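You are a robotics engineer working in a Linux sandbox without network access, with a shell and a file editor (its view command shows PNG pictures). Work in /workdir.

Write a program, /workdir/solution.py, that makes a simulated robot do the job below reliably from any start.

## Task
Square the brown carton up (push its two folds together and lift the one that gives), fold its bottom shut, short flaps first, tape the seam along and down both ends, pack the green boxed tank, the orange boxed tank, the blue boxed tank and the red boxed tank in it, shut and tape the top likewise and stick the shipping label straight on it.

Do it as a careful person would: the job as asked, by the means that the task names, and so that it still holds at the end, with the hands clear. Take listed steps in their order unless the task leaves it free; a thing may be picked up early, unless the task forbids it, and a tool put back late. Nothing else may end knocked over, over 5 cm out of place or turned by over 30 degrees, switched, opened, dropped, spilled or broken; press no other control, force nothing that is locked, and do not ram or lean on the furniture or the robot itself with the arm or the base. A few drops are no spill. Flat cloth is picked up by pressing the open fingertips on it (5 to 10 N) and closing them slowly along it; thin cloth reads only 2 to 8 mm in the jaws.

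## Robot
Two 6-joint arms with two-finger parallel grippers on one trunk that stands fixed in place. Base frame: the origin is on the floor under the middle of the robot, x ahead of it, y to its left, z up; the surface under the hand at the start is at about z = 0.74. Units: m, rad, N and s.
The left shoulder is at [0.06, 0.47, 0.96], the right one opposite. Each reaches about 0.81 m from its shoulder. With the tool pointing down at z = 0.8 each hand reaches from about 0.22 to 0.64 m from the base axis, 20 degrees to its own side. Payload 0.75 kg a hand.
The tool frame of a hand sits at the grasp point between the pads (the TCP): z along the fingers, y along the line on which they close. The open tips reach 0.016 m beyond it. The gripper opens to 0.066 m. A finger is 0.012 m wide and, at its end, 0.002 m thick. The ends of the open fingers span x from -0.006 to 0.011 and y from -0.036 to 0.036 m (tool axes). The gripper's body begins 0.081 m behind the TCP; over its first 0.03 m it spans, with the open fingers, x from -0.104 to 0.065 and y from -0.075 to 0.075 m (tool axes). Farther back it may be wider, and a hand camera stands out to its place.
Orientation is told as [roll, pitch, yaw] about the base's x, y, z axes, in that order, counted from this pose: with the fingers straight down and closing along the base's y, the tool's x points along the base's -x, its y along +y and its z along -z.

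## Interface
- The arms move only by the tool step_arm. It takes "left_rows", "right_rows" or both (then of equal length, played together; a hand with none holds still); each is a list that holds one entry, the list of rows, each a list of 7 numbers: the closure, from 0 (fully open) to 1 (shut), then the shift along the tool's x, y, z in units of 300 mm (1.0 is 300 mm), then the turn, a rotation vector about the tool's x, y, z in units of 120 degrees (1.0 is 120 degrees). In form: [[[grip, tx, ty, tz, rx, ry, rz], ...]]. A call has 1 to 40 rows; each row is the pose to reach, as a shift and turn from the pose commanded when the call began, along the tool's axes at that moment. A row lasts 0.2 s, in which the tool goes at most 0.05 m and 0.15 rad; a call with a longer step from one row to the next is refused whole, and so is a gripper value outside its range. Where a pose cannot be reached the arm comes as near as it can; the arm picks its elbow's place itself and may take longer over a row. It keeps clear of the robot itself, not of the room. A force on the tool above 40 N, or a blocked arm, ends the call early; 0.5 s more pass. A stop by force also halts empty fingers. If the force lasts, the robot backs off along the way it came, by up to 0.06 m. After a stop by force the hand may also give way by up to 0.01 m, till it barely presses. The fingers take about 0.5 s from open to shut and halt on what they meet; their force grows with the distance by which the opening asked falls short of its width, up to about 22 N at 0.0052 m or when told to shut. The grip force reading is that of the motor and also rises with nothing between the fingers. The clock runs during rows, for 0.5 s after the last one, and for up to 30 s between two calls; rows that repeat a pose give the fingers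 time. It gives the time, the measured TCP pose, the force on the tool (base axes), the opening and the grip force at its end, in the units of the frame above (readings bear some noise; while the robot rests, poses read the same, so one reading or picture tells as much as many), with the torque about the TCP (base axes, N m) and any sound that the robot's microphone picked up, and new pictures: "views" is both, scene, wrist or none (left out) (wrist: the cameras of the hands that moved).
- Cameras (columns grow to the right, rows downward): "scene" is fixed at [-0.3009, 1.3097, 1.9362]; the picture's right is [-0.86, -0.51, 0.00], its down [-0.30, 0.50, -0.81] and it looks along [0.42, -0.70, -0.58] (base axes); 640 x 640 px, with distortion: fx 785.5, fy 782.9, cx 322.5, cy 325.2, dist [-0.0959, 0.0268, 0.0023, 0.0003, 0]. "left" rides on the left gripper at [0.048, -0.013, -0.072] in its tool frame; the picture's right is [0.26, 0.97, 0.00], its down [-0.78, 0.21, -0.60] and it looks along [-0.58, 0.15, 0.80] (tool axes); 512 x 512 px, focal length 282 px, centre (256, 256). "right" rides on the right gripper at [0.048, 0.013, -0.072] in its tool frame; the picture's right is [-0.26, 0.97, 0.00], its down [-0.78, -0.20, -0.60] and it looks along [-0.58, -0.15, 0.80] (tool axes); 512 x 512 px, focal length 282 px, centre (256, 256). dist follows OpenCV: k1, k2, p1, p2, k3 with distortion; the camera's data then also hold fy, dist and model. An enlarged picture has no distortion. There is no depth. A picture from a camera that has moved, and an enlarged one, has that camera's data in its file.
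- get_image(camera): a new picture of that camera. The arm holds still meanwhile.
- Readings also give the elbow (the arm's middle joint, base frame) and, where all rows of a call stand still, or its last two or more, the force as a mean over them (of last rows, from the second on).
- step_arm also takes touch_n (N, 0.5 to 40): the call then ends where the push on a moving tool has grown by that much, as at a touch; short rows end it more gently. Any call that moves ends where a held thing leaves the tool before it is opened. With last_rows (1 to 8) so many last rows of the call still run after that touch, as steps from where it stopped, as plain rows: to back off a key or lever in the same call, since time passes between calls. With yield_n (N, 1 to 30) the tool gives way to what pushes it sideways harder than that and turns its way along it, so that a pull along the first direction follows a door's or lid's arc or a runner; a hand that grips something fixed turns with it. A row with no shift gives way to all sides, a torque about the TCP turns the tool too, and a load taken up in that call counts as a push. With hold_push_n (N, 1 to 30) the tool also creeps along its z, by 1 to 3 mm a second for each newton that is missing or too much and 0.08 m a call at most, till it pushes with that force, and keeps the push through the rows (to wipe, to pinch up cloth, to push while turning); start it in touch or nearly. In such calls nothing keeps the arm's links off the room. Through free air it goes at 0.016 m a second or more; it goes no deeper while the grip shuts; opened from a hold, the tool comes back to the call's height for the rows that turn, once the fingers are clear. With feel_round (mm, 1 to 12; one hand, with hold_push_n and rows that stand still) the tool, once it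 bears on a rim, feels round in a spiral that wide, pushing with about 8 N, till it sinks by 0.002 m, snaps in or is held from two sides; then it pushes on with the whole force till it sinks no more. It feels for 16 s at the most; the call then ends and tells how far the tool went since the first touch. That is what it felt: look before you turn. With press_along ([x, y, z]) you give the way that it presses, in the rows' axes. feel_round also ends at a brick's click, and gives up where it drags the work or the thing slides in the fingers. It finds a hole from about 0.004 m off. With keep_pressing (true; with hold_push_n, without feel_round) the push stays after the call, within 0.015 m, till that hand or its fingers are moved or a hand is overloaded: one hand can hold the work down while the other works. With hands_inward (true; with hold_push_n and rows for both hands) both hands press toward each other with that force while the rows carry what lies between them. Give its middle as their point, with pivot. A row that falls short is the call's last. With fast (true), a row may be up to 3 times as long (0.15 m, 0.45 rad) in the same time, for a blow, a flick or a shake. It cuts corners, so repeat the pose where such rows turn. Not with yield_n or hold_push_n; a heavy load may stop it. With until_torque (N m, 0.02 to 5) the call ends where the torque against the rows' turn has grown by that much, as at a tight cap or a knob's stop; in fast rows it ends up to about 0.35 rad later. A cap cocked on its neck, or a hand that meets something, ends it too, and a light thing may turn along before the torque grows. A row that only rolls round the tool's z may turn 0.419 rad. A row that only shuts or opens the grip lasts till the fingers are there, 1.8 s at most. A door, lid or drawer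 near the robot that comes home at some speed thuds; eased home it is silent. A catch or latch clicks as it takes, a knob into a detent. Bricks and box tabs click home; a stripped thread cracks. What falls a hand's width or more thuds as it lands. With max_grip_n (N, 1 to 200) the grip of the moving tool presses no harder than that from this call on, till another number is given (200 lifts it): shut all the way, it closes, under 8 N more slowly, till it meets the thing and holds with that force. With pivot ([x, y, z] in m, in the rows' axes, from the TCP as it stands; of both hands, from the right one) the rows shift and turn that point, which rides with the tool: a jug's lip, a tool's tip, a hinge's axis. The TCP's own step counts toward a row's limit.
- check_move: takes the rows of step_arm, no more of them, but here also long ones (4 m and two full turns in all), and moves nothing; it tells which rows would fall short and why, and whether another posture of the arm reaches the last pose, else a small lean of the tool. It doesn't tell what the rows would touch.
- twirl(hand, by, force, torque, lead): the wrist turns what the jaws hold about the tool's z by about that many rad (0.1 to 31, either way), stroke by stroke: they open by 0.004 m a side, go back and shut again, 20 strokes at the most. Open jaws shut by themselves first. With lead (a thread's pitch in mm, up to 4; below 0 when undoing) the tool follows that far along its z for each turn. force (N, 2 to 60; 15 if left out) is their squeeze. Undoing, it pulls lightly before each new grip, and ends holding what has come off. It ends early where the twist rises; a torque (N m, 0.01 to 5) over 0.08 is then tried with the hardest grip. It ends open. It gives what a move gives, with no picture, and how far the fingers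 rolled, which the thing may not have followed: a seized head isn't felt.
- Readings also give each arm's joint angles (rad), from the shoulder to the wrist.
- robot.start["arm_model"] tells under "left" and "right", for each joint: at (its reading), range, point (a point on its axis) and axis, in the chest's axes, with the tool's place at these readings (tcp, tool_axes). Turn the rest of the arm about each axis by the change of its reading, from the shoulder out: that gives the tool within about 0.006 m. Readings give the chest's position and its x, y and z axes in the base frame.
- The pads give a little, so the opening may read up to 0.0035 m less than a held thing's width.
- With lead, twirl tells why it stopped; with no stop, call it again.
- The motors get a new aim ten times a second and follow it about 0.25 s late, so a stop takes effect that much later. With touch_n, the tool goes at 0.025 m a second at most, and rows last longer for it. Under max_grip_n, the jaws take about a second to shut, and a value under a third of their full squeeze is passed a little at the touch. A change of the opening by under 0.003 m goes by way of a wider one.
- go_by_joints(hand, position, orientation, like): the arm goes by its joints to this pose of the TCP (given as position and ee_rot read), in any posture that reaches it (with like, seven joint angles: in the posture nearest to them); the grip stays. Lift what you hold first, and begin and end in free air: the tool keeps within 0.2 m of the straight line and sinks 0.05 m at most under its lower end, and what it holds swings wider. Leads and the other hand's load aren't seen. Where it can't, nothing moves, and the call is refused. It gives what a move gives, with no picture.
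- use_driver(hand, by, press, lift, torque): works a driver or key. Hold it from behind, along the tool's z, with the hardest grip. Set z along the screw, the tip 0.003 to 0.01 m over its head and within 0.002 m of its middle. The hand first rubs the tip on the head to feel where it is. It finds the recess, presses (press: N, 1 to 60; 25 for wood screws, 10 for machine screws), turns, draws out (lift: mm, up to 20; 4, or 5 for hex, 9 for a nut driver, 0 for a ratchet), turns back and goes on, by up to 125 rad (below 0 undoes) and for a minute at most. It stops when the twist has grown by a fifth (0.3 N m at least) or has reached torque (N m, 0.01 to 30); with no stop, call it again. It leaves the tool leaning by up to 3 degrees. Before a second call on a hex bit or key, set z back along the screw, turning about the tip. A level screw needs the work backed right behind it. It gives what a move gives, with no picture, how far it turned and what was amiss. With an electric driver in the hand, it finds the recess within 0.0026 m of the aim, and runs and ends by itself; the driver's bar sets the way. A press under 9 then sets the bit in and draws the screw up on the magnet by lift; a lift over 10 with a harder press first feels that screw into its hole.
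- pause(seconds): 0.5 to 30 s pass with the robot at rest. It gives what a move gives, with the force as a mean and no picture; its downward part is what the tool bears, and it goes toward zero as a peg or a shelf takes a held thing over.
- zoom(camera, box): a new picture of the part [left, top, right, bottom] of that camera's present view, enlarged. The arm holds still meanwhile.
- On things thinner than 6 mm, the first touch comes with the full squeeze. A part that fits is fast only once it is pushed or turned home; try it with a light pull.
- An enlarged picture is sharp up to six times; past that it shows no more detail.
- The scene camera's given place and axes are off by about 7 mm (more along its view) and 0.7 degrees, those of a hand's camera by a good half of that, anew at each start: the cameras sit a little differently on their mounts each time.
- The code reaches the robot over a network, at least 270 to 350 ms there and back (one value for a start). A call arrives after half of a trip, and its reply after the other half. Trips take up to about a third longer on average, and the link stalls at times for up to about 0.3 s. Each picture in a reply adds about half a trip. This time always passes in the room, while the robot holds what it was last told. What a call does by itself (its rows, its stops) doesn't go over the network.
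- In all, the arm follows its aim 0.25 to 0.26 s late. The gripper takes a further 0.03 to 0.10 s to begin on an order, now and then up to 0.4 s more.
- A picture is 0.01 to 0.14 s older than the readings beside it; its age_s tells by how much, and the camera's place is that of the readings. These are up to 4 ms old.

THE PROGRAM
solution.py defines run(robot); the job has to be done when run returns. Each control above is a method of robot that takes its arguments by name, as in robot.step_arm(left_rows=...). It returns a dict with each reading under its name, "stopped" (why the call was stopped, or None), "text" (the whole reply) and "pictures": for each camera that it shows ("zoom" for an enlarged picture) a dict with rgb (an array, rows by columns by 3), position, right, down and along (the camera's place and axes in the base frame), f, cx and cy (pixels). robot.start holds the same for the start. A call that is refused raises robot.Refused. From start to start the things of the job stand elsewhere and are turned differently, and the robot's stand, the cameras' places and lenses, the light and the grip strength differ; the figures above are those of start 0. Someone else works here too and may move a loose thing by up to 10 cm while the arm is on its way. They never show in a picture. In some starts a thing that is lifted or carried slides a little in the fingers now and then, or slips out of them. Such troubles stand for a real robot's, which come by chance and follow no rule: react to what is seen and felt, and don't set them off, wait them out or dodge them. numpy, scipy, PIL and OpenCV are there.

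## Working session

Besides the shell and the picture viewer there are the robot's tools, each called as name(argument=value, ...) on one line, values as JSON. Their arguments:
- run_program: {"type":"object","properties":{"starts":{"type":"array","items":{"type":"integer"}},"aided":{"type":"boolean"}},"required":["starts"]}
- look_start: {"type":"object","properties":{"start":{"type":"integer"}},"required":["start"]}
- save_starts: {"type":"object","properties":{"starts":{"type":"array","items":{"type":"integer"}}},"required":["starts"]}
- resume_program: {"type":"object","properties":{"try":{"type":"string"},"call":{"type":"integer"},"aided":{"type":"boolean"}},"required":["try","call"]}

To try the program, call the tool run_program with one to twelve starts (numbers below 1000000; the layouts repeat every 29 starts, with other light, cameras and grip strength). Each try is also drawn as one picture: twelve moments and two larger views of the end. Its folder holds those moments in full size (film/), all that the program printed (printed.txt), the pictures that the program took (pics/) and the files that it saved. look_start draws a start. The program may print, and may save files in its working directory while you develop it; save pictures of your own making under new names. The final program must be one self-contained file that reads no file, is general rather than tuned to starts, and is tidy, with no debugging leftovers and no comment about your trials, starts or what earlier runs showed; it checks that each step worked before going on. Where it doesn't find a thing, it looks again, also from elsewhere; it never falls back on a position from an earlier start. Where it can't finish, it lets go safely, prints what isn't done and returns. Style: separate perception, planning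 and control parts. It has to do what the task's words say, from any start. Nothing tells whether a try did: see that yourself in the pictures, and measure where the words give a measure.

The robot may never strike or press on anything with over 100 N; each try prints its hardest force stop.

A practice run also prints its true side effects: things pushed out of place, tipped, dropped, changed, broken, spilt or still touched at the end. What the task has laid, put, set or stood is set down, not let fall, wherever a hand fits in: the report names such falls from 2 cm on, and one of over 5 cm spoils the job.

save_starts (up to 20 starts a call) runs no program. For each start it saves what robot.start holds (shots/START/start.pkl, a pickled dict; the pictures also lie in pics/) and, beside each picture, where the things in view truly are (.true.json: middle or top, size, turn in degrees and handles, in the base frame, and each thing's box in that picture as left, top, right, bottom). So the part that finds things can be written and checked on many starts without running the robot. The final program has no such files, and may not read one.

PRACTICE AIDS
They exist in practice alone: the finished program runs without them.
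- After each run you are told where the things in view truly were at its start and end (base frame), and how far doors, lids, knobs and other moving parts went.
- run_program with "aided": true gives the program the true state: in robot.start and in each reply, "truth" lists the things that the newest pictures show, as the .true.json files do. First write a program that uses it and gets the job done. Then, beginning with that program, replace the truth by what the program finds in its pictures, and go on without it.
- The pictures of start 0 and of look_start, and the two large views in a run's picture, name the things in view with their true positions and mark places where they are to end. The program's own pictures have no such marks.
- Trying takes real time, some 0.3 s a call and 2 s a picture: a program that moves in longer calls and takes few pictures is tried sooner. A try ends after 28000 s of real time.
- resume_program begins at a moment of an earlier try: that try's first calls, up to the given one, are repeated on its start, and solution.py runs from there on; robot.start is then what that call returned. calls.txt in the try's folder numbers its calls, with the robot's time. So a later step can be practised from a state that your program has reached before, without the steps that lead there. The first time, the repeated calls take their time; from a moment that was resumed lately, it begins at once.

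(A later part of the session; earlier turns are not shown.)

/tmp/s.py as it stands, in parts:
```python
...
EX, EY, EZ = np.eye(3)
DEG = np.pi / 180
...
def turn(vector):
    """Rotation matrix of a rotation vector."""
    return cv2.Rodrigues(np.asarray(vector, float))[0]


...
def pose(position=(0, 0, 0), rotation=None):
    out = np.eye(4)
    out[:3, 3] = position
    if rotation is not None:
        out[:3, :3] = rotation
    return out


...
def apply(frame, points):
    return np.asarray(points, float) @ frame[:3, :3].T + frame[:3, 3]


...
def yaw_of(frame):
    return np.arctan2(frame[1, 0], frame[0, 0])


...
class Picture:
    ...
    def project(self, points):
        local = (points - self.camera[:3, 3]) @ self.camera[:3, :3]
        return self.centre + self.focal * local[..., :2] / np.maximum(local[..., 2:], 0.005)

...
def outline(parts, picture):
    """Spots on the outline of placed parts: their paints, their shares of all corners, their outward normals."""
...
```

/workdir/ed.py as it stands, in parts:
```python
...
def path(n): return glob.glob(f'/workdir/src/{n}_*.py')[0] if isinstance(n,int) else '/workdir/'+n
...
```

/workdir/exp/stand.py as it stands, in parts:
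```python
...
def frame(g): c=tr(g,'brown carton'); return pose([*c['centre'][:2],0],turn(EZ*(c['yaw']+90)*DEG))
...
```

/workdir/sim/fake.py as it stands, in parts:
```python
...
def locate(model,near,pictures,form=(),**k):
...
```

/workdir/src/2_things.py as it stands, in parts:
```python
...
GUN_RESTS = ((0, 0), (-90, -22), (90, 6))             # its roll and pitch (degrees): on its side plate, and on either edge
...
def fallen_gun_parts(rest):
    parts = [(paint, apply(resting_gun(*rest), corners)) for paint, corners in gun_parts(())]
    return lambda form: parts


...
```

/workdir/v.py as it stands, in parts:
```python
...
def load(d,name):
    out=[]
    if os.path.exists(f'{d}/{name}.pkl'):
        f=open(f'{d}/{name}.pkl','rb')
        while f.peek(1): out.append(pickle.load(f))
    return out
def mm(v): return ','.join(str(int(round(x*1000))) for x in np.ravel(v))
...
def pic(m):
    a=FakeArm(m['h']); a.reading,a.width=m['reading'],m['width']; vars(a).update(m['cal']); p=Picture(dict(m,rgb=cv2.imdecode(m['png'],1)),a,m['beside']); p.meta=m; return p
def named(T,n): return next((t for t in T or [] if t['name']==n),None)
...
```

```bash
cd /workdir && cat > /tmp/q4.py <<'E'
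import sys,time; sys.path.insert(0,'/workdir'); 
from v import *
M=[m for m in load('runs/069_start101','meta') if m['n']>172 and m['h']=='right']; print([(m['n'],m['who']) for m in M][:14])
print([named(m['truth'],'red tape gun') for m in M if named(m['truth'],'red tape gun')][0])
ims=[]
for ms in (M[-3:-1],M[-5:-3],[M[-3],M[-1]],M[-3:-2]):
    P=[pic(m) for m in ms]; t=time.time()
    S=[(locate(fallen_gun_parts(rest), pose((.52,-.27,.769), turn(yaw * DEG * EZ)), P, radius=0.22, swing=1), rest) for rest in GUN_RESTS for yaw in (0, 120, -120)]
    S.sort(key=lambda s:-s[0].count*s[0].support)
    print([m['n'] for m in ms],round(time.time()-t),*[f"{r} {s.support:.2f}/{s.count} {mm(s.frame[:2,3])} {yaw_of(s.frame)/DEG:.0f}" for s,r in S[:4]],sep=' | ')
    s,r=S[0]; im=np.ascontiguousarray(P[-1].raw[:,:,::-1]); parts=[(a,apply(s.frame,c)) for a,c in fallen_gun_parts(r)(())]
    _,sh,_=outline(parts,P[-1])
    for p in P[-1].project(sh@np.vstack([c for _,c in parts])): cv2.circle(im,tuple(int(x) for x in p),1,(0,255,0),-1)
    ims.append(cv2.resize(im,(380,380)))
cv2.imwrite('/tmp/m.png',np.hstack(ims))
E
python3 /tmp/q4.py
```

```text
[(180, 'find:69'), (191, 'find:69'), (194, 'find:69'), (196, 'find:69'), (198, 'find:69'), (200, 'find:69'), (202, 'find:69'), (204, 'find:69'), (211, 'find:69'), (214, 'find:69'), (216, 'find:69'), (218, 'find:69'), (220, 'find:69'), (222, 'find:69')]
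{'name': 'red tape gun', 'centre': [0.67, -0.315, 0.789], 'size': [0.307, 0.125, 0.058], 'yaw': 139.0, 'tilt': 90, 'foot_top_z': [0.676, 0.903], 'handles': [[0.741, -0.377, 0.772]]}
[240, 242] | 3 | (-90, -22) 0.50/103 667,-314 137 | (90, 6) 0.25/76 615,-272 -42 | (90, 6) 0.20/59 615,-269 -46 | (0, 0) 0.18/34 720,-330 92
[236, 238] | 3 | (-90, -22) 0.49/127 665,-314 138 | (90, 6) 0.20/67 617,-276 -42 | (90, 6) 0.20/63 619,-273 -46 | (90, 6) 0.18/45 690,-291 125
[240, 244] | 3 | (-90, -22) 0.59/155 667,-315 138 | (90, 6) 0.31/81 619,-275 -43 | (90, 6) 0.31/81 619,-275 -43 | (-90, -22) 0.40/49 761,-454 -71
[240] | 2 | (-90, -22) 0.51/46 667,-315 137 | (90, 6) 0.25/33 613,-271 -41 | (0, 0) 0.24/22 683,-310 118 | (-90, -22) 0.25/17 741,-390 -41
```

View /tmp/m.png

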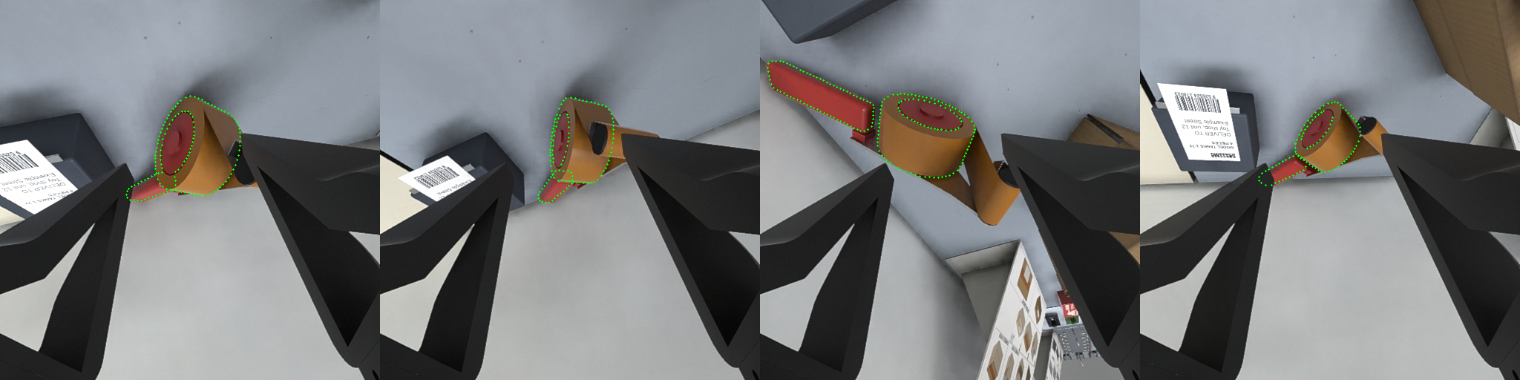

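```bash
cd /workdir && wc -l src/*.py && cat src/7_job.py
```

```text
   212 src/1_geometry.py
   127 src/2_things.py
   321 src/3_perception.py
   138 src/4_travel.py
   363 src/5_plans.py
   325 src/6_control.py
   799 src/7_job.py
  2285 total


# ======================================================================
# Control: the steps of the job
# ======================================================================

SURVEY_VIEWS = np.array([(120, 45, 0.38, -100), (-10, 40, 0.37, 0), (10, 40, 0.4, -150), (40, 40, 0.4, -130),
                         (55, 40, 0.4, 90), (100, 40, 0.36, 90)])
NO_PUSH = {hand: np.zeros(3) for hand in HANDS}
LONG_FLAPS, SHORT_FLAPS = np.array([0, 2]), np.array([1, 3])      # the upper ones, the left hand's first


class Bench:
    """The robot with what it knows of the things on the table, and its ways of looking for them."""

    def __init__(self, robot):
        self.rig = Rig(robot)
        self.edge = 0.24                    # where the table begins
        self.flaps = np.zeros(8)            # the angles (degrees) at which the carton's flaps are expected
        self.places = {}
        self.gun_home = self.gun_way = None  # where the tape gun belongs, and the hand's way to put it down there
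        self.gun_fallen = False
        self.obstacles = {"unknown": [block((0.2, -0.6, TABLE), (0.8, 0.55, TABLE + 0.06))]}

    @property
    def work_spot(self):
        return work_spot(self.edge, self.places["gun"])

    def note(self, name, frame, extents=None):
        self.places[name] = frame
        self.obstacles[name] = [block(*extent, frame) for extent in extents or EXTENTS[name]]

    def note_parts(self, name, frame, parts):
        corners = np.vstack([part for _, part in parts])
        self.note(name, frame, [(corners.min(axis=0), corners.max(axis=0))])

    def note_standing_carton(self, frame, form=None):
        form = np.r_[0, self.flaps * DEG] if form is None else form
        self.note_parts("carton", frame, carton_parts(np.r_[form[0], np.maximum(form[1:], 0)]))
        self.obstacles["flaps"] = [block_of(apply(frame, corners))
                                   for (_, corners), angle in zip(carton_parts(form)[1::3], self.flaps) if angle <= 0]

    def blocks(self, *without):
        return furniture(self.edge) + [one for name, own in self.obstacles.items() if name not in without for one in own]

    def travel(self, tools, **options):
        for hand, tool in tools.items():
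            self.rig.travel(hand, tool, self.blocks(), **options)

    def park(self, *hands):
        self.travel({hand: PARKED[hand] for hand in hands})

    def look(self, hands, target, dip, distance, aside=0, azimuth=None, spin=0):
        """Pictures of a target; each hand looks from its own side, or so many degrees aside of that."""
        there = []
        for hand in hands:
            away = np.subtract(target, SHOULDER[hand])
            wish = (np.arctan2(away[1], away[0]) / DEG + aside if azimuth is None else azimuth, dip, distance, spin)
            tool = vantage(hand, np.array(target), np.array(wish), self.blocks(), self.rig.beside(hand))
            if tool is not None:
                self.travel({hand: tool}, rest=1)
                there.append(hand)
        return [self.rig.picture(hand) for hand in there]

    def find(self, name, model, hands, dip, distance, middle=np.zeros(3), **options):
        """Look for a thing round its last known place, or where a part of it showed, from one side after another."""
        near = hint = self.places[name]
        earlier = []
        for aside, lower, further in ((0, 0, 0), (30, 6, 0.03), (-30, 6, 0.06), (0, 0, 0.14), (-15, 12, 0.02), (55, -8, 0.04)):
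            new = self.look(hands, apply(hint, middle), dip - lower, distance + further, aside)
            for pictures in [new] + [earlier + new] * bool(earlier):
                seen = locate(model, near, pictures, radius=0.22 if earlier else 0.13, **options)
                if seen.good:
                    return seen
            earlier, hint = new, seen.frame if seen.support > 0.3 else near
        raise Trouble(f"the {name} {'tank ' * (name in TANK_PAINTS)}isn't to be seen")

    def find_lying_carton(self, angle):
        seen = self.find("carton", lying_parts, HANDS, 45, 0.4, np.array([0, -0.08, 0.02]), form=[angle * DEG], unsure=[0.2])
        self.note_parts("carton", seen.frame, lying_parts(seen.form))
        return seen.frame, seen.form[0] / DEG

    def find_carton(self, hands=HANDS):
        unsure = np.r_[0.1, np.repeat([0.15, 0.03], 4) * (self.flaps < 90)]
        seen = self.find("carton", carton_parts, hands, 38, 0.42, form=np.r_[0, self.flaps * DEG], unsure=unsure)
        self.note_standing_carton(seen.frame, seen.form)
        return seen

    def check_carton(self, hand="left"):
        """The carton's frame as it was seen before, unless one hand now sees it elsewhere."""
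        before = self.places["carton"]
        if is_near(self.find_carton([hand]).frame, before, 0.008, 3):
            self.places["carton"] = before
        return self.places["carton"]

    def find_fallen_gun(self):
        """How the gun rests, whichever way it is turned, between where it fell and its home."""
        for share, aside in ((0.5, 0), (0, 25), (1, -25)):
            near = blend(self.places["gun"], self.gun_home, share)[:3, 3]
            pictures = [picture for side in (-20, 20) for picture in self.look(["right"], near, 55, 0.42, aside + side)]
            sightings = [(locate(fallen_gun_parts(rest), pose(near, turn(yaw * DEG * EZ)), pictures, radius=0.22, swing=1), rest)
                         for rest in GUN_RESTS for yaw in (0, 120, -120)]
            seen, rest = max(sightings, key=lambda sighting: sighting[0].count * sighting[0].support)
            if seen.good:
                self.note_parts("gun", seen.frame, fallen_gun_parts(rest)(()))
                return rest
        raise Trouble("the fallen tape gun isn't to be seen")

    def seam_is_taped(self):
        carton = self.places["carton"]
        pictures = (self.look(["left"], apply(carton, (0, 0.08, 0.04)), 40, 0.28, azimuth=-55)
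                    + self.look(["right"], apply(carton, (0, -0.1, 0.03)), 35, 0.26, azimuth=100, spin=90))
        carton = locate(carton_parts, carton, pictures, form=np.r_[0, self.flaps * DEG], unsure=np.r_[0.1, np.zeros(8)], radius=0.03).frame
        return untaped_spots(top_of(carton), pictures) == 0

    def survey(self):
        """Calibrate the arms on the flat carton and find all things."""
        rig, middle, pictures = self.rig, np.array([0.44, -0.06, TABLE]), []
        self.park("right")
        for hand, side in SIDE.items():
            own = [picture for azimuth, dip, distance, spin in SURVEY_VIEWS
                   for picture in self.look([hand], middle, dip, distance, azimuth=-side * azimuth, spin=-side * spin)]
            rig[hand].gain = colour_gain([picture.raw for picture in own])
            pictures += own
            self.park(hand)
        calibrate(rig.arms, pictures, {}, [40])
        flat = next(search(flat_parts(()), pose(middle + 0.06 * EY), 0.18, 0.5, pictures))
        flat = calibrate(rig.arms, pictures, {"carton": (flat_parts(()), flat)}, [40, 18])[0]["carton"]
        things = {"carton": (flat_parts(()), flat)}
        areas = {"left": pose((0.46, flat[1, 3] + 0.29, TABLE + TANK[2] / 2)), "right": pose((0.53, flat[1, 3] - 0.4, TABLE + GUN_HEIGHT))}
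        wide = {hand: [picture for aside in (-25, 25) for picture in self.look([hand], area[:3, 3], 55, 0.38, aside)]
                for hand, area in areas.items()}
        wanted = [(paint, tank_parts(paint), "left", areas["left"], {"swing": 1.47}) for paint in TANK_PAINTS]
        wanted += [("gun", gun_parts, "right", areas["right"], {}),
                   ("label", label_parts, "right", pose((0.6, -0.48, TABLE + LABEL_HEIGHT)), {"context": feeder_parts})]
        for name, model, hand, near, options in wanted:
            self.places[name], seen = near, locate(model, near, wide[hand], radius=0.2, **options)
            seen = seen if seen.good else self.find(name, model, [hand], 55, 0.36, **options)
            things[name] = model(())[::2], seen.frame
        frames, agreeing = calibrate(rig.arms, pictures + wide["left"] + wide["right"], things, [10, 6])
        if min(agreeing.values()) < 7:
            raise Trouble("the arms can't be calibrated on what the cameras show")
        self.edge, self.obstacles = table_edge(pictures), {}
        self.note_parts("carton", frames.pop("carton"), flat_parts(()))
        for name, frame in frames.items():
            self.note(name, frame)


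def let_go(bench):
    """Back both hands off and put down what they hold; what has slipped out is expected below the hand."""
    rig = bench.rig
    for arm in rig.arms.values():
        if arm.has_lost_load:
            bench.note(arm.held, level(arm.tool @ inverse(arm.grip), bench.places[arm.held][2, 3]))
            bench.gun_fallen |= arm.held == "gun"
            arm.carry(None)
    for hand, arm in rig.arms.items():
        for offset in (0.05 * EZ - 0.02 * arm.goal[:3, 2], 0.04 * unit(SHOULDER[hand] + 0.5 * EZ - arm.tip)):
            with suppress(Trouble):
                rig.shift({hand: offset}, speed=0.05, push=NO_PUSH)
                break
    if rig["right"].held == "gun":
        put_gun_back(bench)
    if rig["left"].held:
        set_tank_down(bench, bench.places[rig["left"].held])
    rig["right"].carry(None)
    rig.set_jaws(left=FULL_OPENING, right=FULL_OPENING)


@contextmanager
def recovering(bench):
    """If there is trouble, free the hands for another try."""
    try:
        yield
    except Trouble as trouble:
        print(f"Setback: {trouble}.")
        let_go(bench)


def slide_flat_carton(bench, angle, end):
    """Press the lying carton flat and drag it to a place."""
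    rig, start, tops = bench.rig, bench.places["carton"], np.array([0.007, 0.009])
    on = partial(dragging_flat, far=comfort("left", [dragging_flat(start, tops, False)["left"]]) < 0.06)
    bench.travel(on(start, tops + 0.03 + SHORT * sin(angle)))
    rig.move(on(start, tops), speed=0.03)
    rig.push({hand: -5 * EZ for hand in HANDS})
    rig.move(paths([on(blend(start, end, share), tops) for share in (0.5, 1)]), speed=0.04, spin=0.2)
    rig.move(on(end, tops + 0.04), speed=0.06, push=NO_PUSH)
    bench.note_parts("carton", end, flat_parts(()))


def bring_flat_carton(bench, angle):
    """Have the carton lie flat where there is room at both of its folds; returns its frame there."""
    for _ in range(3):
        end = roomy_place(bench.places["carton"], bench.edge, bench.blocks("carton")[1:])
        if angle > 8 or not is_near(bench.places["carton"], end, 0.008, 2.3):
            slide_flat_carton(bench, angle, end)
        frame, angle = bench.find_lying_carton(2)
        if is_near(frame, end, 0.018, 5):
            break
    return frame


def folds_held(rig, frame):
    """Whether the flat carton is still between the fingertips."""
    return (rig["left"].tip - rig["right"].tip) @ frame[:3, 1] > LONG + SHORT - 0.004


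def push_folds(bench, frame, force):
    """Push the two folds together till the right one gives. Returns the tips' heights on the table, or None if one slid off."""
    rig, ys, closed = bench.rig, AT_FOLDS, (0.135, -0.276)
    bench.travel(on_flat(frame, (0.1, -0.27), (0.05, 0.05)))
    rig.move(paths([on_flat(frame, y, (z, z)) for y, z in (((0.1, -0.27), 0.016), (ys, 0.014), (ys, 0.006))]), speed=0.05)
    rig.settle(*HANDS)
    rig.move(on_flat(frame, ys, (0, 0)), speed=0.01, push={hand: -5 * EZ for hand in HANDS})
    heights = np.clip([rig[hand].tip[2] - TABLE for hand in HANDS], -0.004, 0.003)
    rig.move(on_flat(frame, ys, heights + (0.0005, 0.0015)), push=NO_PUSH)
    rig.move(on_flat(frame, closed, heights + (0.0005, 0.0015)), speed=0.03)
    rig.push(inward(frame[:3, 1], 8), rest=0)
    rig.move(on_flat(frame, closed, heights + (0.0005, 0.019)), speed=0.03)
    for stage in ((16, 5, 0.002), (22, 5, 0.002), (force, 12, 0), (7, 14, -0.004)):
        if folds_held(rig, frame):
            rig.squeeze(*stage)
    return heights if folds_held(rig, frame) else None


def lift_fold(bench, frame, force):
    """Make a fold give, raise it and let it sink to where it stays."""
    rig, along, heights = bench.rig, frame[:3, 1], push_folds(bench, frame, force)
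    frame = between_tips(frame, rig["left"].tip, rig["right"].tip)
    if heights is not None:
        rig.move(paths([lifting_fold(frame, heights, angle) for angle in (11, 15, 20, 25)]), speed=0.06, push=inward(along, 9))
        frames = [shifted(frame, -0.004 * k * along) for k in range(1, 6)]
        rig.move(paths([lifting_fold(frame, heights, angle) for frame, angle in zip(frames, range(35, 76, 10))]),
                 speed=0.06, push=inward(along, 2))
        frame = frames[-1]
        rig.move(paths([lifting_fold(frame, heights, angle, 0.004) for angle in range(67, 26, -10)]
                       + [lifting_fold(frame, heights, 27, 0.025)]), speed=0.08, push=NO_PUSH)
    rig.shift({"left": 0.06 * EZ + 0.005 * along, "right": 0.04 * EZ}, push=NO_PUSH)
    bench.note_parts("carton", frame, lying_parts([22 * DEG]))


def check_hold(rig, to_left):
    """Hands that press toward each other go past their goals once nothing is between them."""
    left, right = (rig[hand].tip - apply(rig[hand].goal, TIP) for hand in HANDS)
    if (right - left) @ to_left > 0.009:
        raise Trouble("the carton has slipped from the fingers")


def stand_up(bench, frame, angle):
    """Take the opened carton by its folds, stand it on its top flaps and bend it past square so that it stays square."""
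    rig, along = bench.rig, frame[:3, 1]
    loose = lying_cradles(frame, angle + 3, (0.006, 0.02))
    bench.travel({hand: shifted(tool, 0.045 * EZ) for hand, tool in loose.items()})
    rig.move({hand: shifted(tool, 0.01 * EZ) for hand, tool in loose.items()})
    rig.move(loose, speed=0.02)
    rig.move(lying_cradles(frame, angle + 10), speed=0.04, push=inward(along, 4))
    for opened, dip, *gaps in ((50, 50, 0.066, 0.06), (68, 25, 0.05, 0.04), (76, 15, 0.04, 0.04),
                               (84, 15, 0.052, 0.052), (92, 15, 0.066, 0.066)):
        rig.move(rocked_cradles(frame, opened, dip, gaps), speed=0.08, spin=0.5, opening=dict(zip(HANDS, gaps)), push=inward(along, 3))
        check_hold(rig, along)
    start, place = frame @ pose((0, -0.08, 0)), (np.clip(bench.edge + 0.12, 0.39, 0.45), -0.05)
    end = pose((*place, TABLE), start[:3, :3])
    rolling = ((94, 5, 0.2), (98, 30, 0.22), (104, 60, 0.212), (109, 85, 0.163), (111, 90, 0.143), (113, 90, 0.131))
    rig.move(paths([rolled_cradles(shifted(blend(start, end, roll / 90), height * EZ), opened, roll) for opened, roll, height in rolling]),
             speed=0.1, spin=0.6, push=inward(along, 4))
    rises = {hand: (arm.tool - arm.goal)[2, 3] for hand, arm in rig.arms.items()}
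    caught = {hand: rise for hand, rise in rises.items() if rise > 0.02}       # on a wall's edge, if the carton has slid down
< truncated lines 278-492 >
...": holding_down(top, 0, 0.075, 0.04)}, speed=0.05, push=NO_PUSH, opening={"left": FULL_OPENING})
    bench.flaps[:4] = 90
    bench.note_standing_carton(carton)
    bench.travel({"left": holding_down(top, 0.062, 0.025, 0.025, 50, -160)})
    rig.move({"left": holding_down(top, 0.062, 0.025, 0, 50, -160)}, speed=0.03, push={"left": -12 * EZ})
    grip = blend(grip, planned, 0.3)
    roll(-EZ, 6, [(y, height, handle) for y, handle in ((-0.02, 79), (0.01, 78), (0.04, 77), (0.068, 73), (0.092, 66))],
         [(0.108, height, 58), (0.118, height, 50)])
    lead((0.132, 0.016, 40), (end + 0.009, 0.01, 28), beside(end + 0.01, -0.012))
    roll(-ahead, 4.3, [beside(end, z) for z in (-0.012, -0.025, -0.04, -0.053)])
    lead((end + 0.004, -0.055, 45), (end + 0.006, -0.055, 60), (end + 0.014, -0.055, 80))
    lead((0.2, -0.055, 60), (0.24, -0.055, 60))
    rig.move({"left": holding_down(top, 0.08, 0.03, 0.03, 50, -160)}, speed=0.1, push=NO_PUSH)


def tape_seam(bench):
    """Tape the upper seam, and once more if the tape shows a gap. The gun goes back over the seam, hanging straight."""
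    for _ in range(4):
        fetch_gun(bench)
        bring_carton(bench, bench.work_spot)
        rolled = False
        with recovering(bench):
            take_gun(bench)
            run_tape(bench, bench.check_carton())
            rolled = True
            bench.park("left")
            bench.rig.move({"right": gun_retreat(top_of(bench.places["carton"]), bench.rig["right"].grip)}, speed=0.15)
            put_gun_back(bench)
        with recovering(bench):
            if rolled and bench.seam_is_taped():
                break
    else:
        raise Trouble("the tape doesn't cover the seam")
    with recovering(bench):
        fetch_gun(bench)


def shut_flaps(bench):
    crease_short_flaps(bench)
    with recovering(bench):
        return fold_long_flaps(bench)
    return fold_long_flaps(bench)


def turn_over(bench):
    """Lift the carton between the fingertips and turn it end over end onto its taped bottom."""
    rig, start = bench.rig, bring_carton(bench, TURN_SPOT).frame
    end, dips = spot(PACK_SPOT, TABLE + OUTSIDE[2]), np.array([42, 50])

    def holds(frame, rise, tilt, roll=0, out=0.0):
        spin = about(apply(frame, rise * EZ), frame[:3, 0] * roll * DEG)
        return {hand: spin @ frame @ tip_at((side * (OUTSIDE[0] + out + 0.005 * sin(abs(dip))), 0, rise), pointing(90 + 90 * side, dip))
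                for (hand, side), dip in zip(SIDE.items(), tilt * dips * cos(roll))}

    rig.set_jaws(left=FULL_OPENING, right=0.012)
    bench.travel(holds(start, -0.011, 1, out=0.02))
    rig.move(holds(start, -0.011, 1), speed=0.04, push=inward(start[:3, 0], 3))
    rig.push(inward(start[:3, 0], 8))
    rig.move(paths([holds(start, rise, tilt) for rise, tilt in ((0.02, 1), (0.06, 0.6), (0.1, 0.2))]), speed=0.06, spin=0.3)
    rig.move(paths([holds(start, 0.1, 0.2, roll) for roll in range(10, 181, 10)]), speed=0.06, spin=0.5)
    high = shifted(start, 0.089 * EZ)
    rig.move(paths([holds(blend(high, end, share), 0.011, min(1, 0.2 + share), 180) for share in np.linspace(0.1, 1, 10)]),
             speed=0.06, spin=0.3)
    rig.move(holds(end, 0.009, 1, 180, 0.02), speed=0.05, push=NO_PUSH)
    bench.flaps = np.roll(bench.flaps, 4)
    bench.note_standing_carton(end)
    rig.set_jaws(right=FULL_OPENING)
    bench.find_carton()


def flare_long_flaps(bench, seen):
    """Bend the upper long flaps outward, both at once so that the carton stays put."""
    rig, behind = bench.rig, SHORT / 2 - FLAP * np.sin(seen.form[1 + LONG_FLAPS]) - 0.017
    rig.set_jaws(left=0, right=0)
    bench.travel(inside_long_flaps(seen.frame, behind, 0.1))
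    rig.move(paths([inside_long_flaps(seen.frame, *step) for step in ((behind, 0.068), ((0.09, 0.09), 0.061), ((0.122, 0.122), 0.055))]),
             speed=0.04)
    rig.wait(5)
    rig.move(paths([inside_long_flaps(seen.frame, (0.085, 0.085), z) for z in (0.07, 0.11)]), speed=0.06)
    rig.set_jaws(left=FULL_OPENING, right=FULL_OPENING)
    bench.flaps[LONG_FLAPS] = -16
    bench.note_standing_carton(seen.frame)


def grip_tank(bench, paint, tumbled):
    """Shut the left jaws on a tank; one that has tumbled may lie on its side. Returns the grip's lean and cant."""
    rig, options = bench.rig, {"swing": 1.47, "form": [0], "unsure": [0.006 * tumbled]}
    rig.set_jaws(left=FULL_OPENING)
    for look in range(7):
        tool, lean, cant = plan_tank_grasp(bench.places[paint], bench.blocks(paint)[1:])
        bench.travel({"left": shifted(tool, 0.07 * EZ)}, rest=1)
        seen = locate(tank_parts(paint), bench.places[paint], [rig.picture("left")], **options)
        seen = seen if seen.good else bench.find(paint, tank_parts(paint), ["left"], 52, 0.28, **options)
        tool = seen.frame @ inverse(bench.places[paint]) @ tool
        moved = not is_near(seen.frame, bench.places[paint], 0.012, 6)
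        bench.note(paint, level(tool @ inverse(tank_grip(lean, cant)), TABLE + TANK[2] / 2))
        if moved and look < 5:
            continue
        rig.move({"left": shifted(tool, 0.025 * EZ)}, speed=0.08)
        rig.settle("left")
        rig.move({"left": tool}, speed=0.04)
        if rig["left"].tool[2, 3] < tool[2, 3] + 0.009:
            rig.set_jaws(left=0)
            return lean, cant
        rig.move({"left": shifted(tool, 0.07 * EZ)}, speed=0.08)
    raise Trouble(f"the jaws don't get round the {paint} tank")


def take_tank(bench, paint, tumbled=False):
    """Lift a tank with the left hand; one that only canted jaws reach is first drawn nearer."""
    rig = bench.rig
    for _ in range(3):
        lean, cant = grip_tank(bench, paint, tumbled)
        if not cant:
            rig["left"].carry(paint, tank_grip(lean))
            del bench.obstacles[paint]
            return rig.shift({"left": 0.06 * EZ}, speed=0.08)
        nearer = 0.05 * unit((SHOULDER["left"] - rig["left"].tip) * (1, 1, 0))
        rig.shift({"left": nearer}, speed=0.04)
        rig.set_jaws(left=FULL_OPENING)
        rig.shift({"left": 0.06 * EZ}, speed=0.08)
        bench.note(paint, shifted(bench.places[paint], nearer))
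    raise Trouble(f"the {paint} tank is out of reach")


def set_tank_down(bench, place):
    rig, paint, tool = bench.rig, bench.rig["left"].held, place @ bench.rig["left"].grip
    bench.travel({"left": shifted(tool, 0.06 * EZ)})
    rig.settle("left")
    rig.move({"left": tool}, speed=0.05)
    rig["left"].carry(None)
    rig.set_jaws(left=FULL_OPENING)
    rig.shift({"left": 0.06 * EZ}, speed=0.1)
    bench.note(paint, place)


def clear_work_area(bench):
    """Set tanks that are in the way further to the left; if that isn't enough, all of them, the outer ones first."""
    places = bench.places
    corner = bench.edge, max(apply(places[paint], box(-TANK / 2, TANK / 2))[:, 1].max() for paint in TANK_PAINTS)
    flat = roomy_place(places["carton"], bench.edge, bench.blocks("carton")[1:])

    def further(paint):
        return plan_set_down(places[paint], corner, bench.blocks(paint)[1:])

    chosen = [paint for paint in TANK_PAINTS if in_the_way(places[paint], flat)]
    if any(in_the_way(further(paint), flat) for paint in chosen):
        chosen = TANK_PAINTS
    for paint in sorted(chosen, key=lambda paint: -places[paint][1, 3]):
        place = further(paint)
        for tumbled in (False, True) * (place is not places[paint]):
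            with recovering(bench):
                take_tank(bench, paint, tumbled)
                set_tank_down(bench, place)
                break


def shove_aside(bench, start, end):
    """Push the tank before along the floor with the held one. Rising helps it onto the short flap, where it would wedge."""
    for _ in range(3):
        carton = bench.places["carton"]
        way = (start, 0.008), (0.4 * start + 0.6 * end, 0.018), (end, 0.018)
        bench.rig.move({"left": [in_carton(carton, bench.rig["left"].grip, *step) for step in way]}, speed=0.04)
        if bench.check_carton("right") is carton:
            return


def stow_tank(bench, berth):
    """Lower the held tank into the carton, feeling for a gap if it meets another; shove the one before aside and set it down."""
    rig, arm = bench.rig, bench.rig["left"]

    def at(y, height):
        return in_carton(bench.places["carton"], arm.grip, y, height)

    def sinks(y, height):
        rig.move({"left": at(y, height)}, speed=0.04)
        return arm.tool[2, 3] < arm.goal[2, 3] + 0.011

    bench.find_carton(["right"])
    bench.travel({"left": at(berth[0], 0.205)})
    rig.move({"left": [at(berth[0], 0.11), at(berth[0], 0.055)]}, speed=0.08)
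    if apart(arm.tool, arm.goal)[0] > 0.015:
        raise Trouble("the tank doesn't go into the carton")
    for y in (berth[0], *np.sign(berth[0]) * np.array([0.02, 0.049, 0.006, -0.014, -0.03, -0.048, 0])):
        if sinks(y, 0.055) and sinks(y, 0.026) and sinks(y, 0.008):
            if berth[1:]:
                shove_aside(bench, y, berth[1])
                y = berth[2]
                sinks(y, 0.018)
            rig.move({"left": in_carton(bench.places["carton"], tank_grip(), y, -0.001)}, speed=0.04)
            break
        sinks(y, 0.055 if y else 0.04)
    way_out = [at(y, height) for height in (0.055, 0.11, 0.205)]
    arm.carry(None)
    rig.set_jaws(left=0.058)
    rig.move({"left": way_out[0]}, speed=0.05)
    rig.move({"left": way_out[1:]}, speed=0.12)


def pack_tank(bench, paint, berth):
    """Get a tank into the carton; after a setback, look for it there and then on the table."""
    for tumbled in (False, True, True, True):
        with recovering(bench):
            take_tank(bench, paint, tumbled)
            stow_tank(bench, berth)
            return
        carton = bench.find_carton(["right"]).frame
        if shows_inside(paint, carton, bench.look(["left"], carton[:3, 3], 80, 0.3, azimuth=-90, spin=180)):
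            return
        bench.note(paint, bench.find(paint, tank_parts(paint), ["left"], 55, 0.34, swing=1.47, form=[0], unsure=[0.006]).frame)
    raise Trouble(f"the {paint} tank can't be packed")


def pack(bench):
    """Stand the tanks side by side across the carton."""
    flare_long_flaps(bench, bring_carton(bench, PACK_SPOT))
    bench.park("right")
    for paint, berth in zip(TANK_PAINTS, BERTHS):
        pack_tank(bench, paint, berth)


def shut_top(bench):
    bring_carton(bench, bench.work_spot)
    shut_flaps(bench)


def take_label(bench, place):
    """Pinch the label's free end and peel it off its feeder; returns the hand's swing."""
    rig = bench.rig
    for _ in range(3):
        label = bench.find("label", label_parts, ["right"], 60, 0.18, context=feeder_parts).frame
        bench.note("label", label)
        swing, pitch = plan_pinch(label, place, bench.blocks("label", "carton"))
        bench.travel({"right": pinch(label, -0.075, 0, pitch, swing)}, opening={"right": 0.016})
        rig.settle("right")
        seen = locate(label_parts, label, [rig.picture("right")], radius=0.03)
        if seen.support > 0.5 and apart(seen.frame, label)[0] < 0.02:
            break
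        rig.set_jaws(right=0.04)
    rig.move({"right": pinch(label, -0.045, 0, pitch, swing)}, speed=0.03)
    rig.settle("right")
    rig.set_jaws(right=0)
    rig.move({"right": [pinch(label, x, z, pitch, swing) for x, z in ((-0.05, 0.02), (-0.06, 0.06), (-0.07, 0.14))]}, speed=0.05)
    rig["right"].carry("label", pinch(np.eye(4), -0.045, 0, 0, swing))
    return swing


def aim_label(bench, top, swing):
    """Show the held label to the left camera; returns the place to aim at, allowing for how it has turned in the jaws."""
    rig, place = bench.rig, label_place(top)
    bench.travel({"right": pinch(place, -0.03, 0.09, 15, swing)})
    rig.settle("right")
    pictures = bench.look(["left"], apply(place, (0.01, 0, 0.07)), 58, 0.24, azimuth=yaw_of(top) / DEG - 90)
    expected = drooping(rig["right"].tool @ inverse(rig["right"].grip))
    seen = fit(label_parts, expected, np.zeros(0), [0.004, 0.008, 0.002, 0.02, 0.05, 0.15], pictures, (28, 20, 14, 9, 5, 3, 2))
    if seen.count < 10:
        raise Trouble("the label isn't in the fingers")
    _, aside, _, _, _, yaw = offset_of(inverse(expected) @ seen.frame) * seen.good
    return place @ inverse(pose(aside * EY, turn(yaw * EZ)))


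def lay_label(bench, top, aim, swing):
    """Lay the label on, far end first, and pat it down while the right hand draws out from under it."""
    rig, way_down = bench.rig, ((-0.03, 0.085, 15), (-0.032, 0.05, 15), (-0.044, 0.025, 20), (-0.048, 0.007, 28))
    rig.move({"right": [pinch(aim, *step, swing) for step in way_down]}, speed=0.03)
    rig["right"].carry(None)

    def over(y, z):
        return holding_down(top, LABEL_PLACE[0], LABEL_PLACE[1] + y, z, np.interp(y, (-0.048, 0.015), (45, 51)), -96)

    bench.travel({"left": over(0.04, 0.03)}, opening={"left": 0.04})
    for y in (0.045, 0.015, -0.01, -0.03, -0.048):
        rig.move({"left": [over(y, 0.012), over(y, 0)]}, speed=0.04)
        rig.push({"left": -8 * EZ})
        if y == 0.015:
            rig.set_jaws(right=0.006)
            rig.move({"right": pinch(aim, -0.08, 0.009, 28, swing)}, speed=0.02)
            rig.move({"right": pinch(aim, -0.14, 0.06, 28, swing)})
        rig.shift({"left": 0.015 * EZ}, push=NO_PUSH)
    rig.move({"left": over(0.04, 0.05)})
    rig.set_jaws(left=FULL_OPENING, right=FULL_OPENING)


def stick_label(bench):
    for _ in range(3):
        top = top_of(bring_carton(bench, bench.work_spot).frame)
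        with recovering(bench):
            swing = take_label(bench, label_place(top))
            top = top_of(bench.check_carton())
            lay_label(bench, top, aim_label(bench, top, swing), swing)
            break
    place = bench.places["label"] = label_place(top_of(bench.find_carton().frame))
    if not is_near(bench.find("label", label_parts, HANDS, 60, 0.3).frame, place, 0.04, 10):
        raise Trouble("the label isn't straight on the carton")


STEPS = (("finding the things", Bench.survey), ("squaring the carton up", square_up), ("folding the bottom shut", shut_flaps),
         ("taping the bottom", tape_seam), ("turning the carton over", turn_over), ("packing the tanks", pack),
         ("folding the top shut", shut_top), ("taping the top", tape_seam), ("sticking the label on", stick_label))


def run(robot):
    bench = Bench(robot)
    for done, (_, step) in enumerate(STEPS):
        try:
            step(bench)
        except (Trouble, robot.Refused) as trouble:
            print(f"Stopped: {trouble}. Not done: {', '.join(name for name, _ in STEPS[done:])}.")
            with suppress(Trouble, robot.Refused):
                let_go(bench)
            break
    else:
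        print("The carton is packed, taped and labelled.")
    if bench.gun_fallen:
        print("Not done: laying the fallen tape gun back.")
    with suppress(Trouble, robot.Refused):
        bench.park(*HANDS)
```

```bash
cd /workdir && cat sim/fake.py && ls sim && cat two.sh
```

```text
# perception replaced by the replica's state (executed in the solution's namespace)
_rng=np.random.default_rng(SIM.seed)
def _level(p,yaw,z,n=1): return pose((*(np.array(p[:2])+n*_rng.normal(0,.0012,2)),z),turn(EZ*(yaw+n*_rng.normal(0,.006))))
def locate(model,near,pictures,form=(),**k):
    T={t['id']:t for t in SIM.truth()}; form=np.array(form,float)
    if model is lying_parts:
        P=T['carton']['pose']; F=_level(P[:3,3],yaw_of(P)+np.pi/2,TABLE); form=np.array([T['left']['now']*DEG])
    elif model is carton_parts:
        A=SIM.body('front'); mid=(np.array(T['left']['centre'])+T['right']['centre'])/2
        if abs(A[2,2])<.95: return Sighting(near,form,0,0,None)
        yaw=yaw_of(near)+wrap(yaw_of(A)-np.pi/2-yaw_of(near),np.pi); F=_level(mid,yaw,near[2,3]); form[0]=wrap(yaw_of(SIM.body('left'))-yaw,np.pi)
        for n in SIM.flaps:
            p=apply(inverse(F),T[n]['pivot']); form[(1 if p[2]>0 else 5)+int(round(np.arctan2(p[1],p[0])/np.pi*2))%4]=T[n]['now']*DEG
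    elif model is gun_parts: P=T['gun']['pose']; F=_level(P[:3,3],yaw_of(P),TABLE+GUN_HEIGHT)
    elif model is label_parts: P=T['label']['pose']; F=_level(P[:3,3],yaw_of(P)+np.pi/2,TABLE+LABEL_HEIGHT)
    else: P=T[model(())[0][0]]['pose']; F=_level(P[:3,3],yaw_of(near)+wrap(yaw_of(P)-yaw_of(near),np.pi),TABLE+TANK[2]/2)
    if model in(lying_parts,carton_parts): log('seen',f'{SIM.d.time:.0f}s',mm(F[:2,3]),round(yaw_of(F)/DEG+90*(model is carton_parts)),(form/DEG).round().astype(int))
    return Sighting(F,form,1,100,None)
def _survey(b):
    for h in HANDS: b.rig[h].recalibrate(SIM.err[h],CAMERA_MOUNT[h])
    b.park('right','left'); b.edge=.245+SIM.L['room'][0]; b.obstacles={}
    b.note_parts("carton",locate(lying_parts,np.eye(4),[]).frame,flat_parts(()))
    for n,m in [(p,tank_parts(p)) for p in TANK_PAINTS]+[('gun',gun_parts),('label',label_parts)]: b.note(n,locate(m,np.eye(4),[]).frame)
STEPS=((STEPS[0][0],_survey),)+STEPS[1:]
Rig.picture=lambda s,h:None
_run_tape=run_tape
def run_tape(*a,**k): r=_run_tape(*a,**k); SIM.tape(); return r
untaped_spots=shows_inside=lambda *a:0
def fit(model,frame,*a,**k): return Sighting(frame,(),1,100,None)
folds_held=lambda *a:True
_log=log
def log(*a): _log(*a,*[f'{SIM.d.time:.0f}s']*(a[0] in('STEP','FAIL')))


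Rig.squeeze=lambda s,*a:False
_lift=lift_fold
def lift_fold(b,frame,force):
    G=[g for g in range(SIM.m.ngeom) if SIM.m.geom(g).name.startswith('carton')]; a=SIM.m.jnt_qposadr[SIM.m.body('front').jntadr[0]]; q=SIM.d.qpos[a:a+7].copy(); SIM.d.qpos[a]+=5; keep=SIM.d.qpos[a+7:a+18].copy()
    _lift(b,frame,force); SIM.d.qpos[a:a+18]=np.r_[q,keep]; SIM.d.qpos[a:a+3]-=.016*frame[:3,1]; SIM.d.qvel=0; th=22*DEG
    for n in('w0','w1','w2'): SIM.d.joint(n).qpos=th
    SIM.m.qpos_spring[SIM.creases[0]]=th+(.085*np.cos(th)-.05)/SIM.P['kwall']; SIM.wait(.5)

TIGHT={}
_rows=Arm.rows_for
def rows_for(s,tools,push):
    R=_rows(s,tools,push); w=caller().split(':')[-1]
    for q,_,_ in R:
        room=np.minimum(q-JOINT_LOW,JOINT_HIGH-q)/DEG
        for k,v,lim in [('s',abs(q[4])/DEG,12),('far',room[2] if q[2]<1 else 99,20)]+[(f'q{j+1}',room[j],8) for j in(0,1,3,4,5)]:
            if v<lim: TIGHT[w,s.hand[0],k]=min(v,TIGHT.get((w,s.hand[0],k),99))
    return R
Arm.rows_for=rows_for
cal.pkl
fake.py
layouts.json
mc.py
mklayouts.py
replica.py
#!/bin/bash
# two.sh A B [args]: two local layouts side by side
a=$1; b=$2; shift 2
(./loc.py $a "$@" > /tmp/la.txt 2>&1 & ./loc.py $b "$@" > /tmp/lb.txt 2>&1; wait); cat /tmp/la.txt; echo ======; cat /tmp/lb.txt
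```

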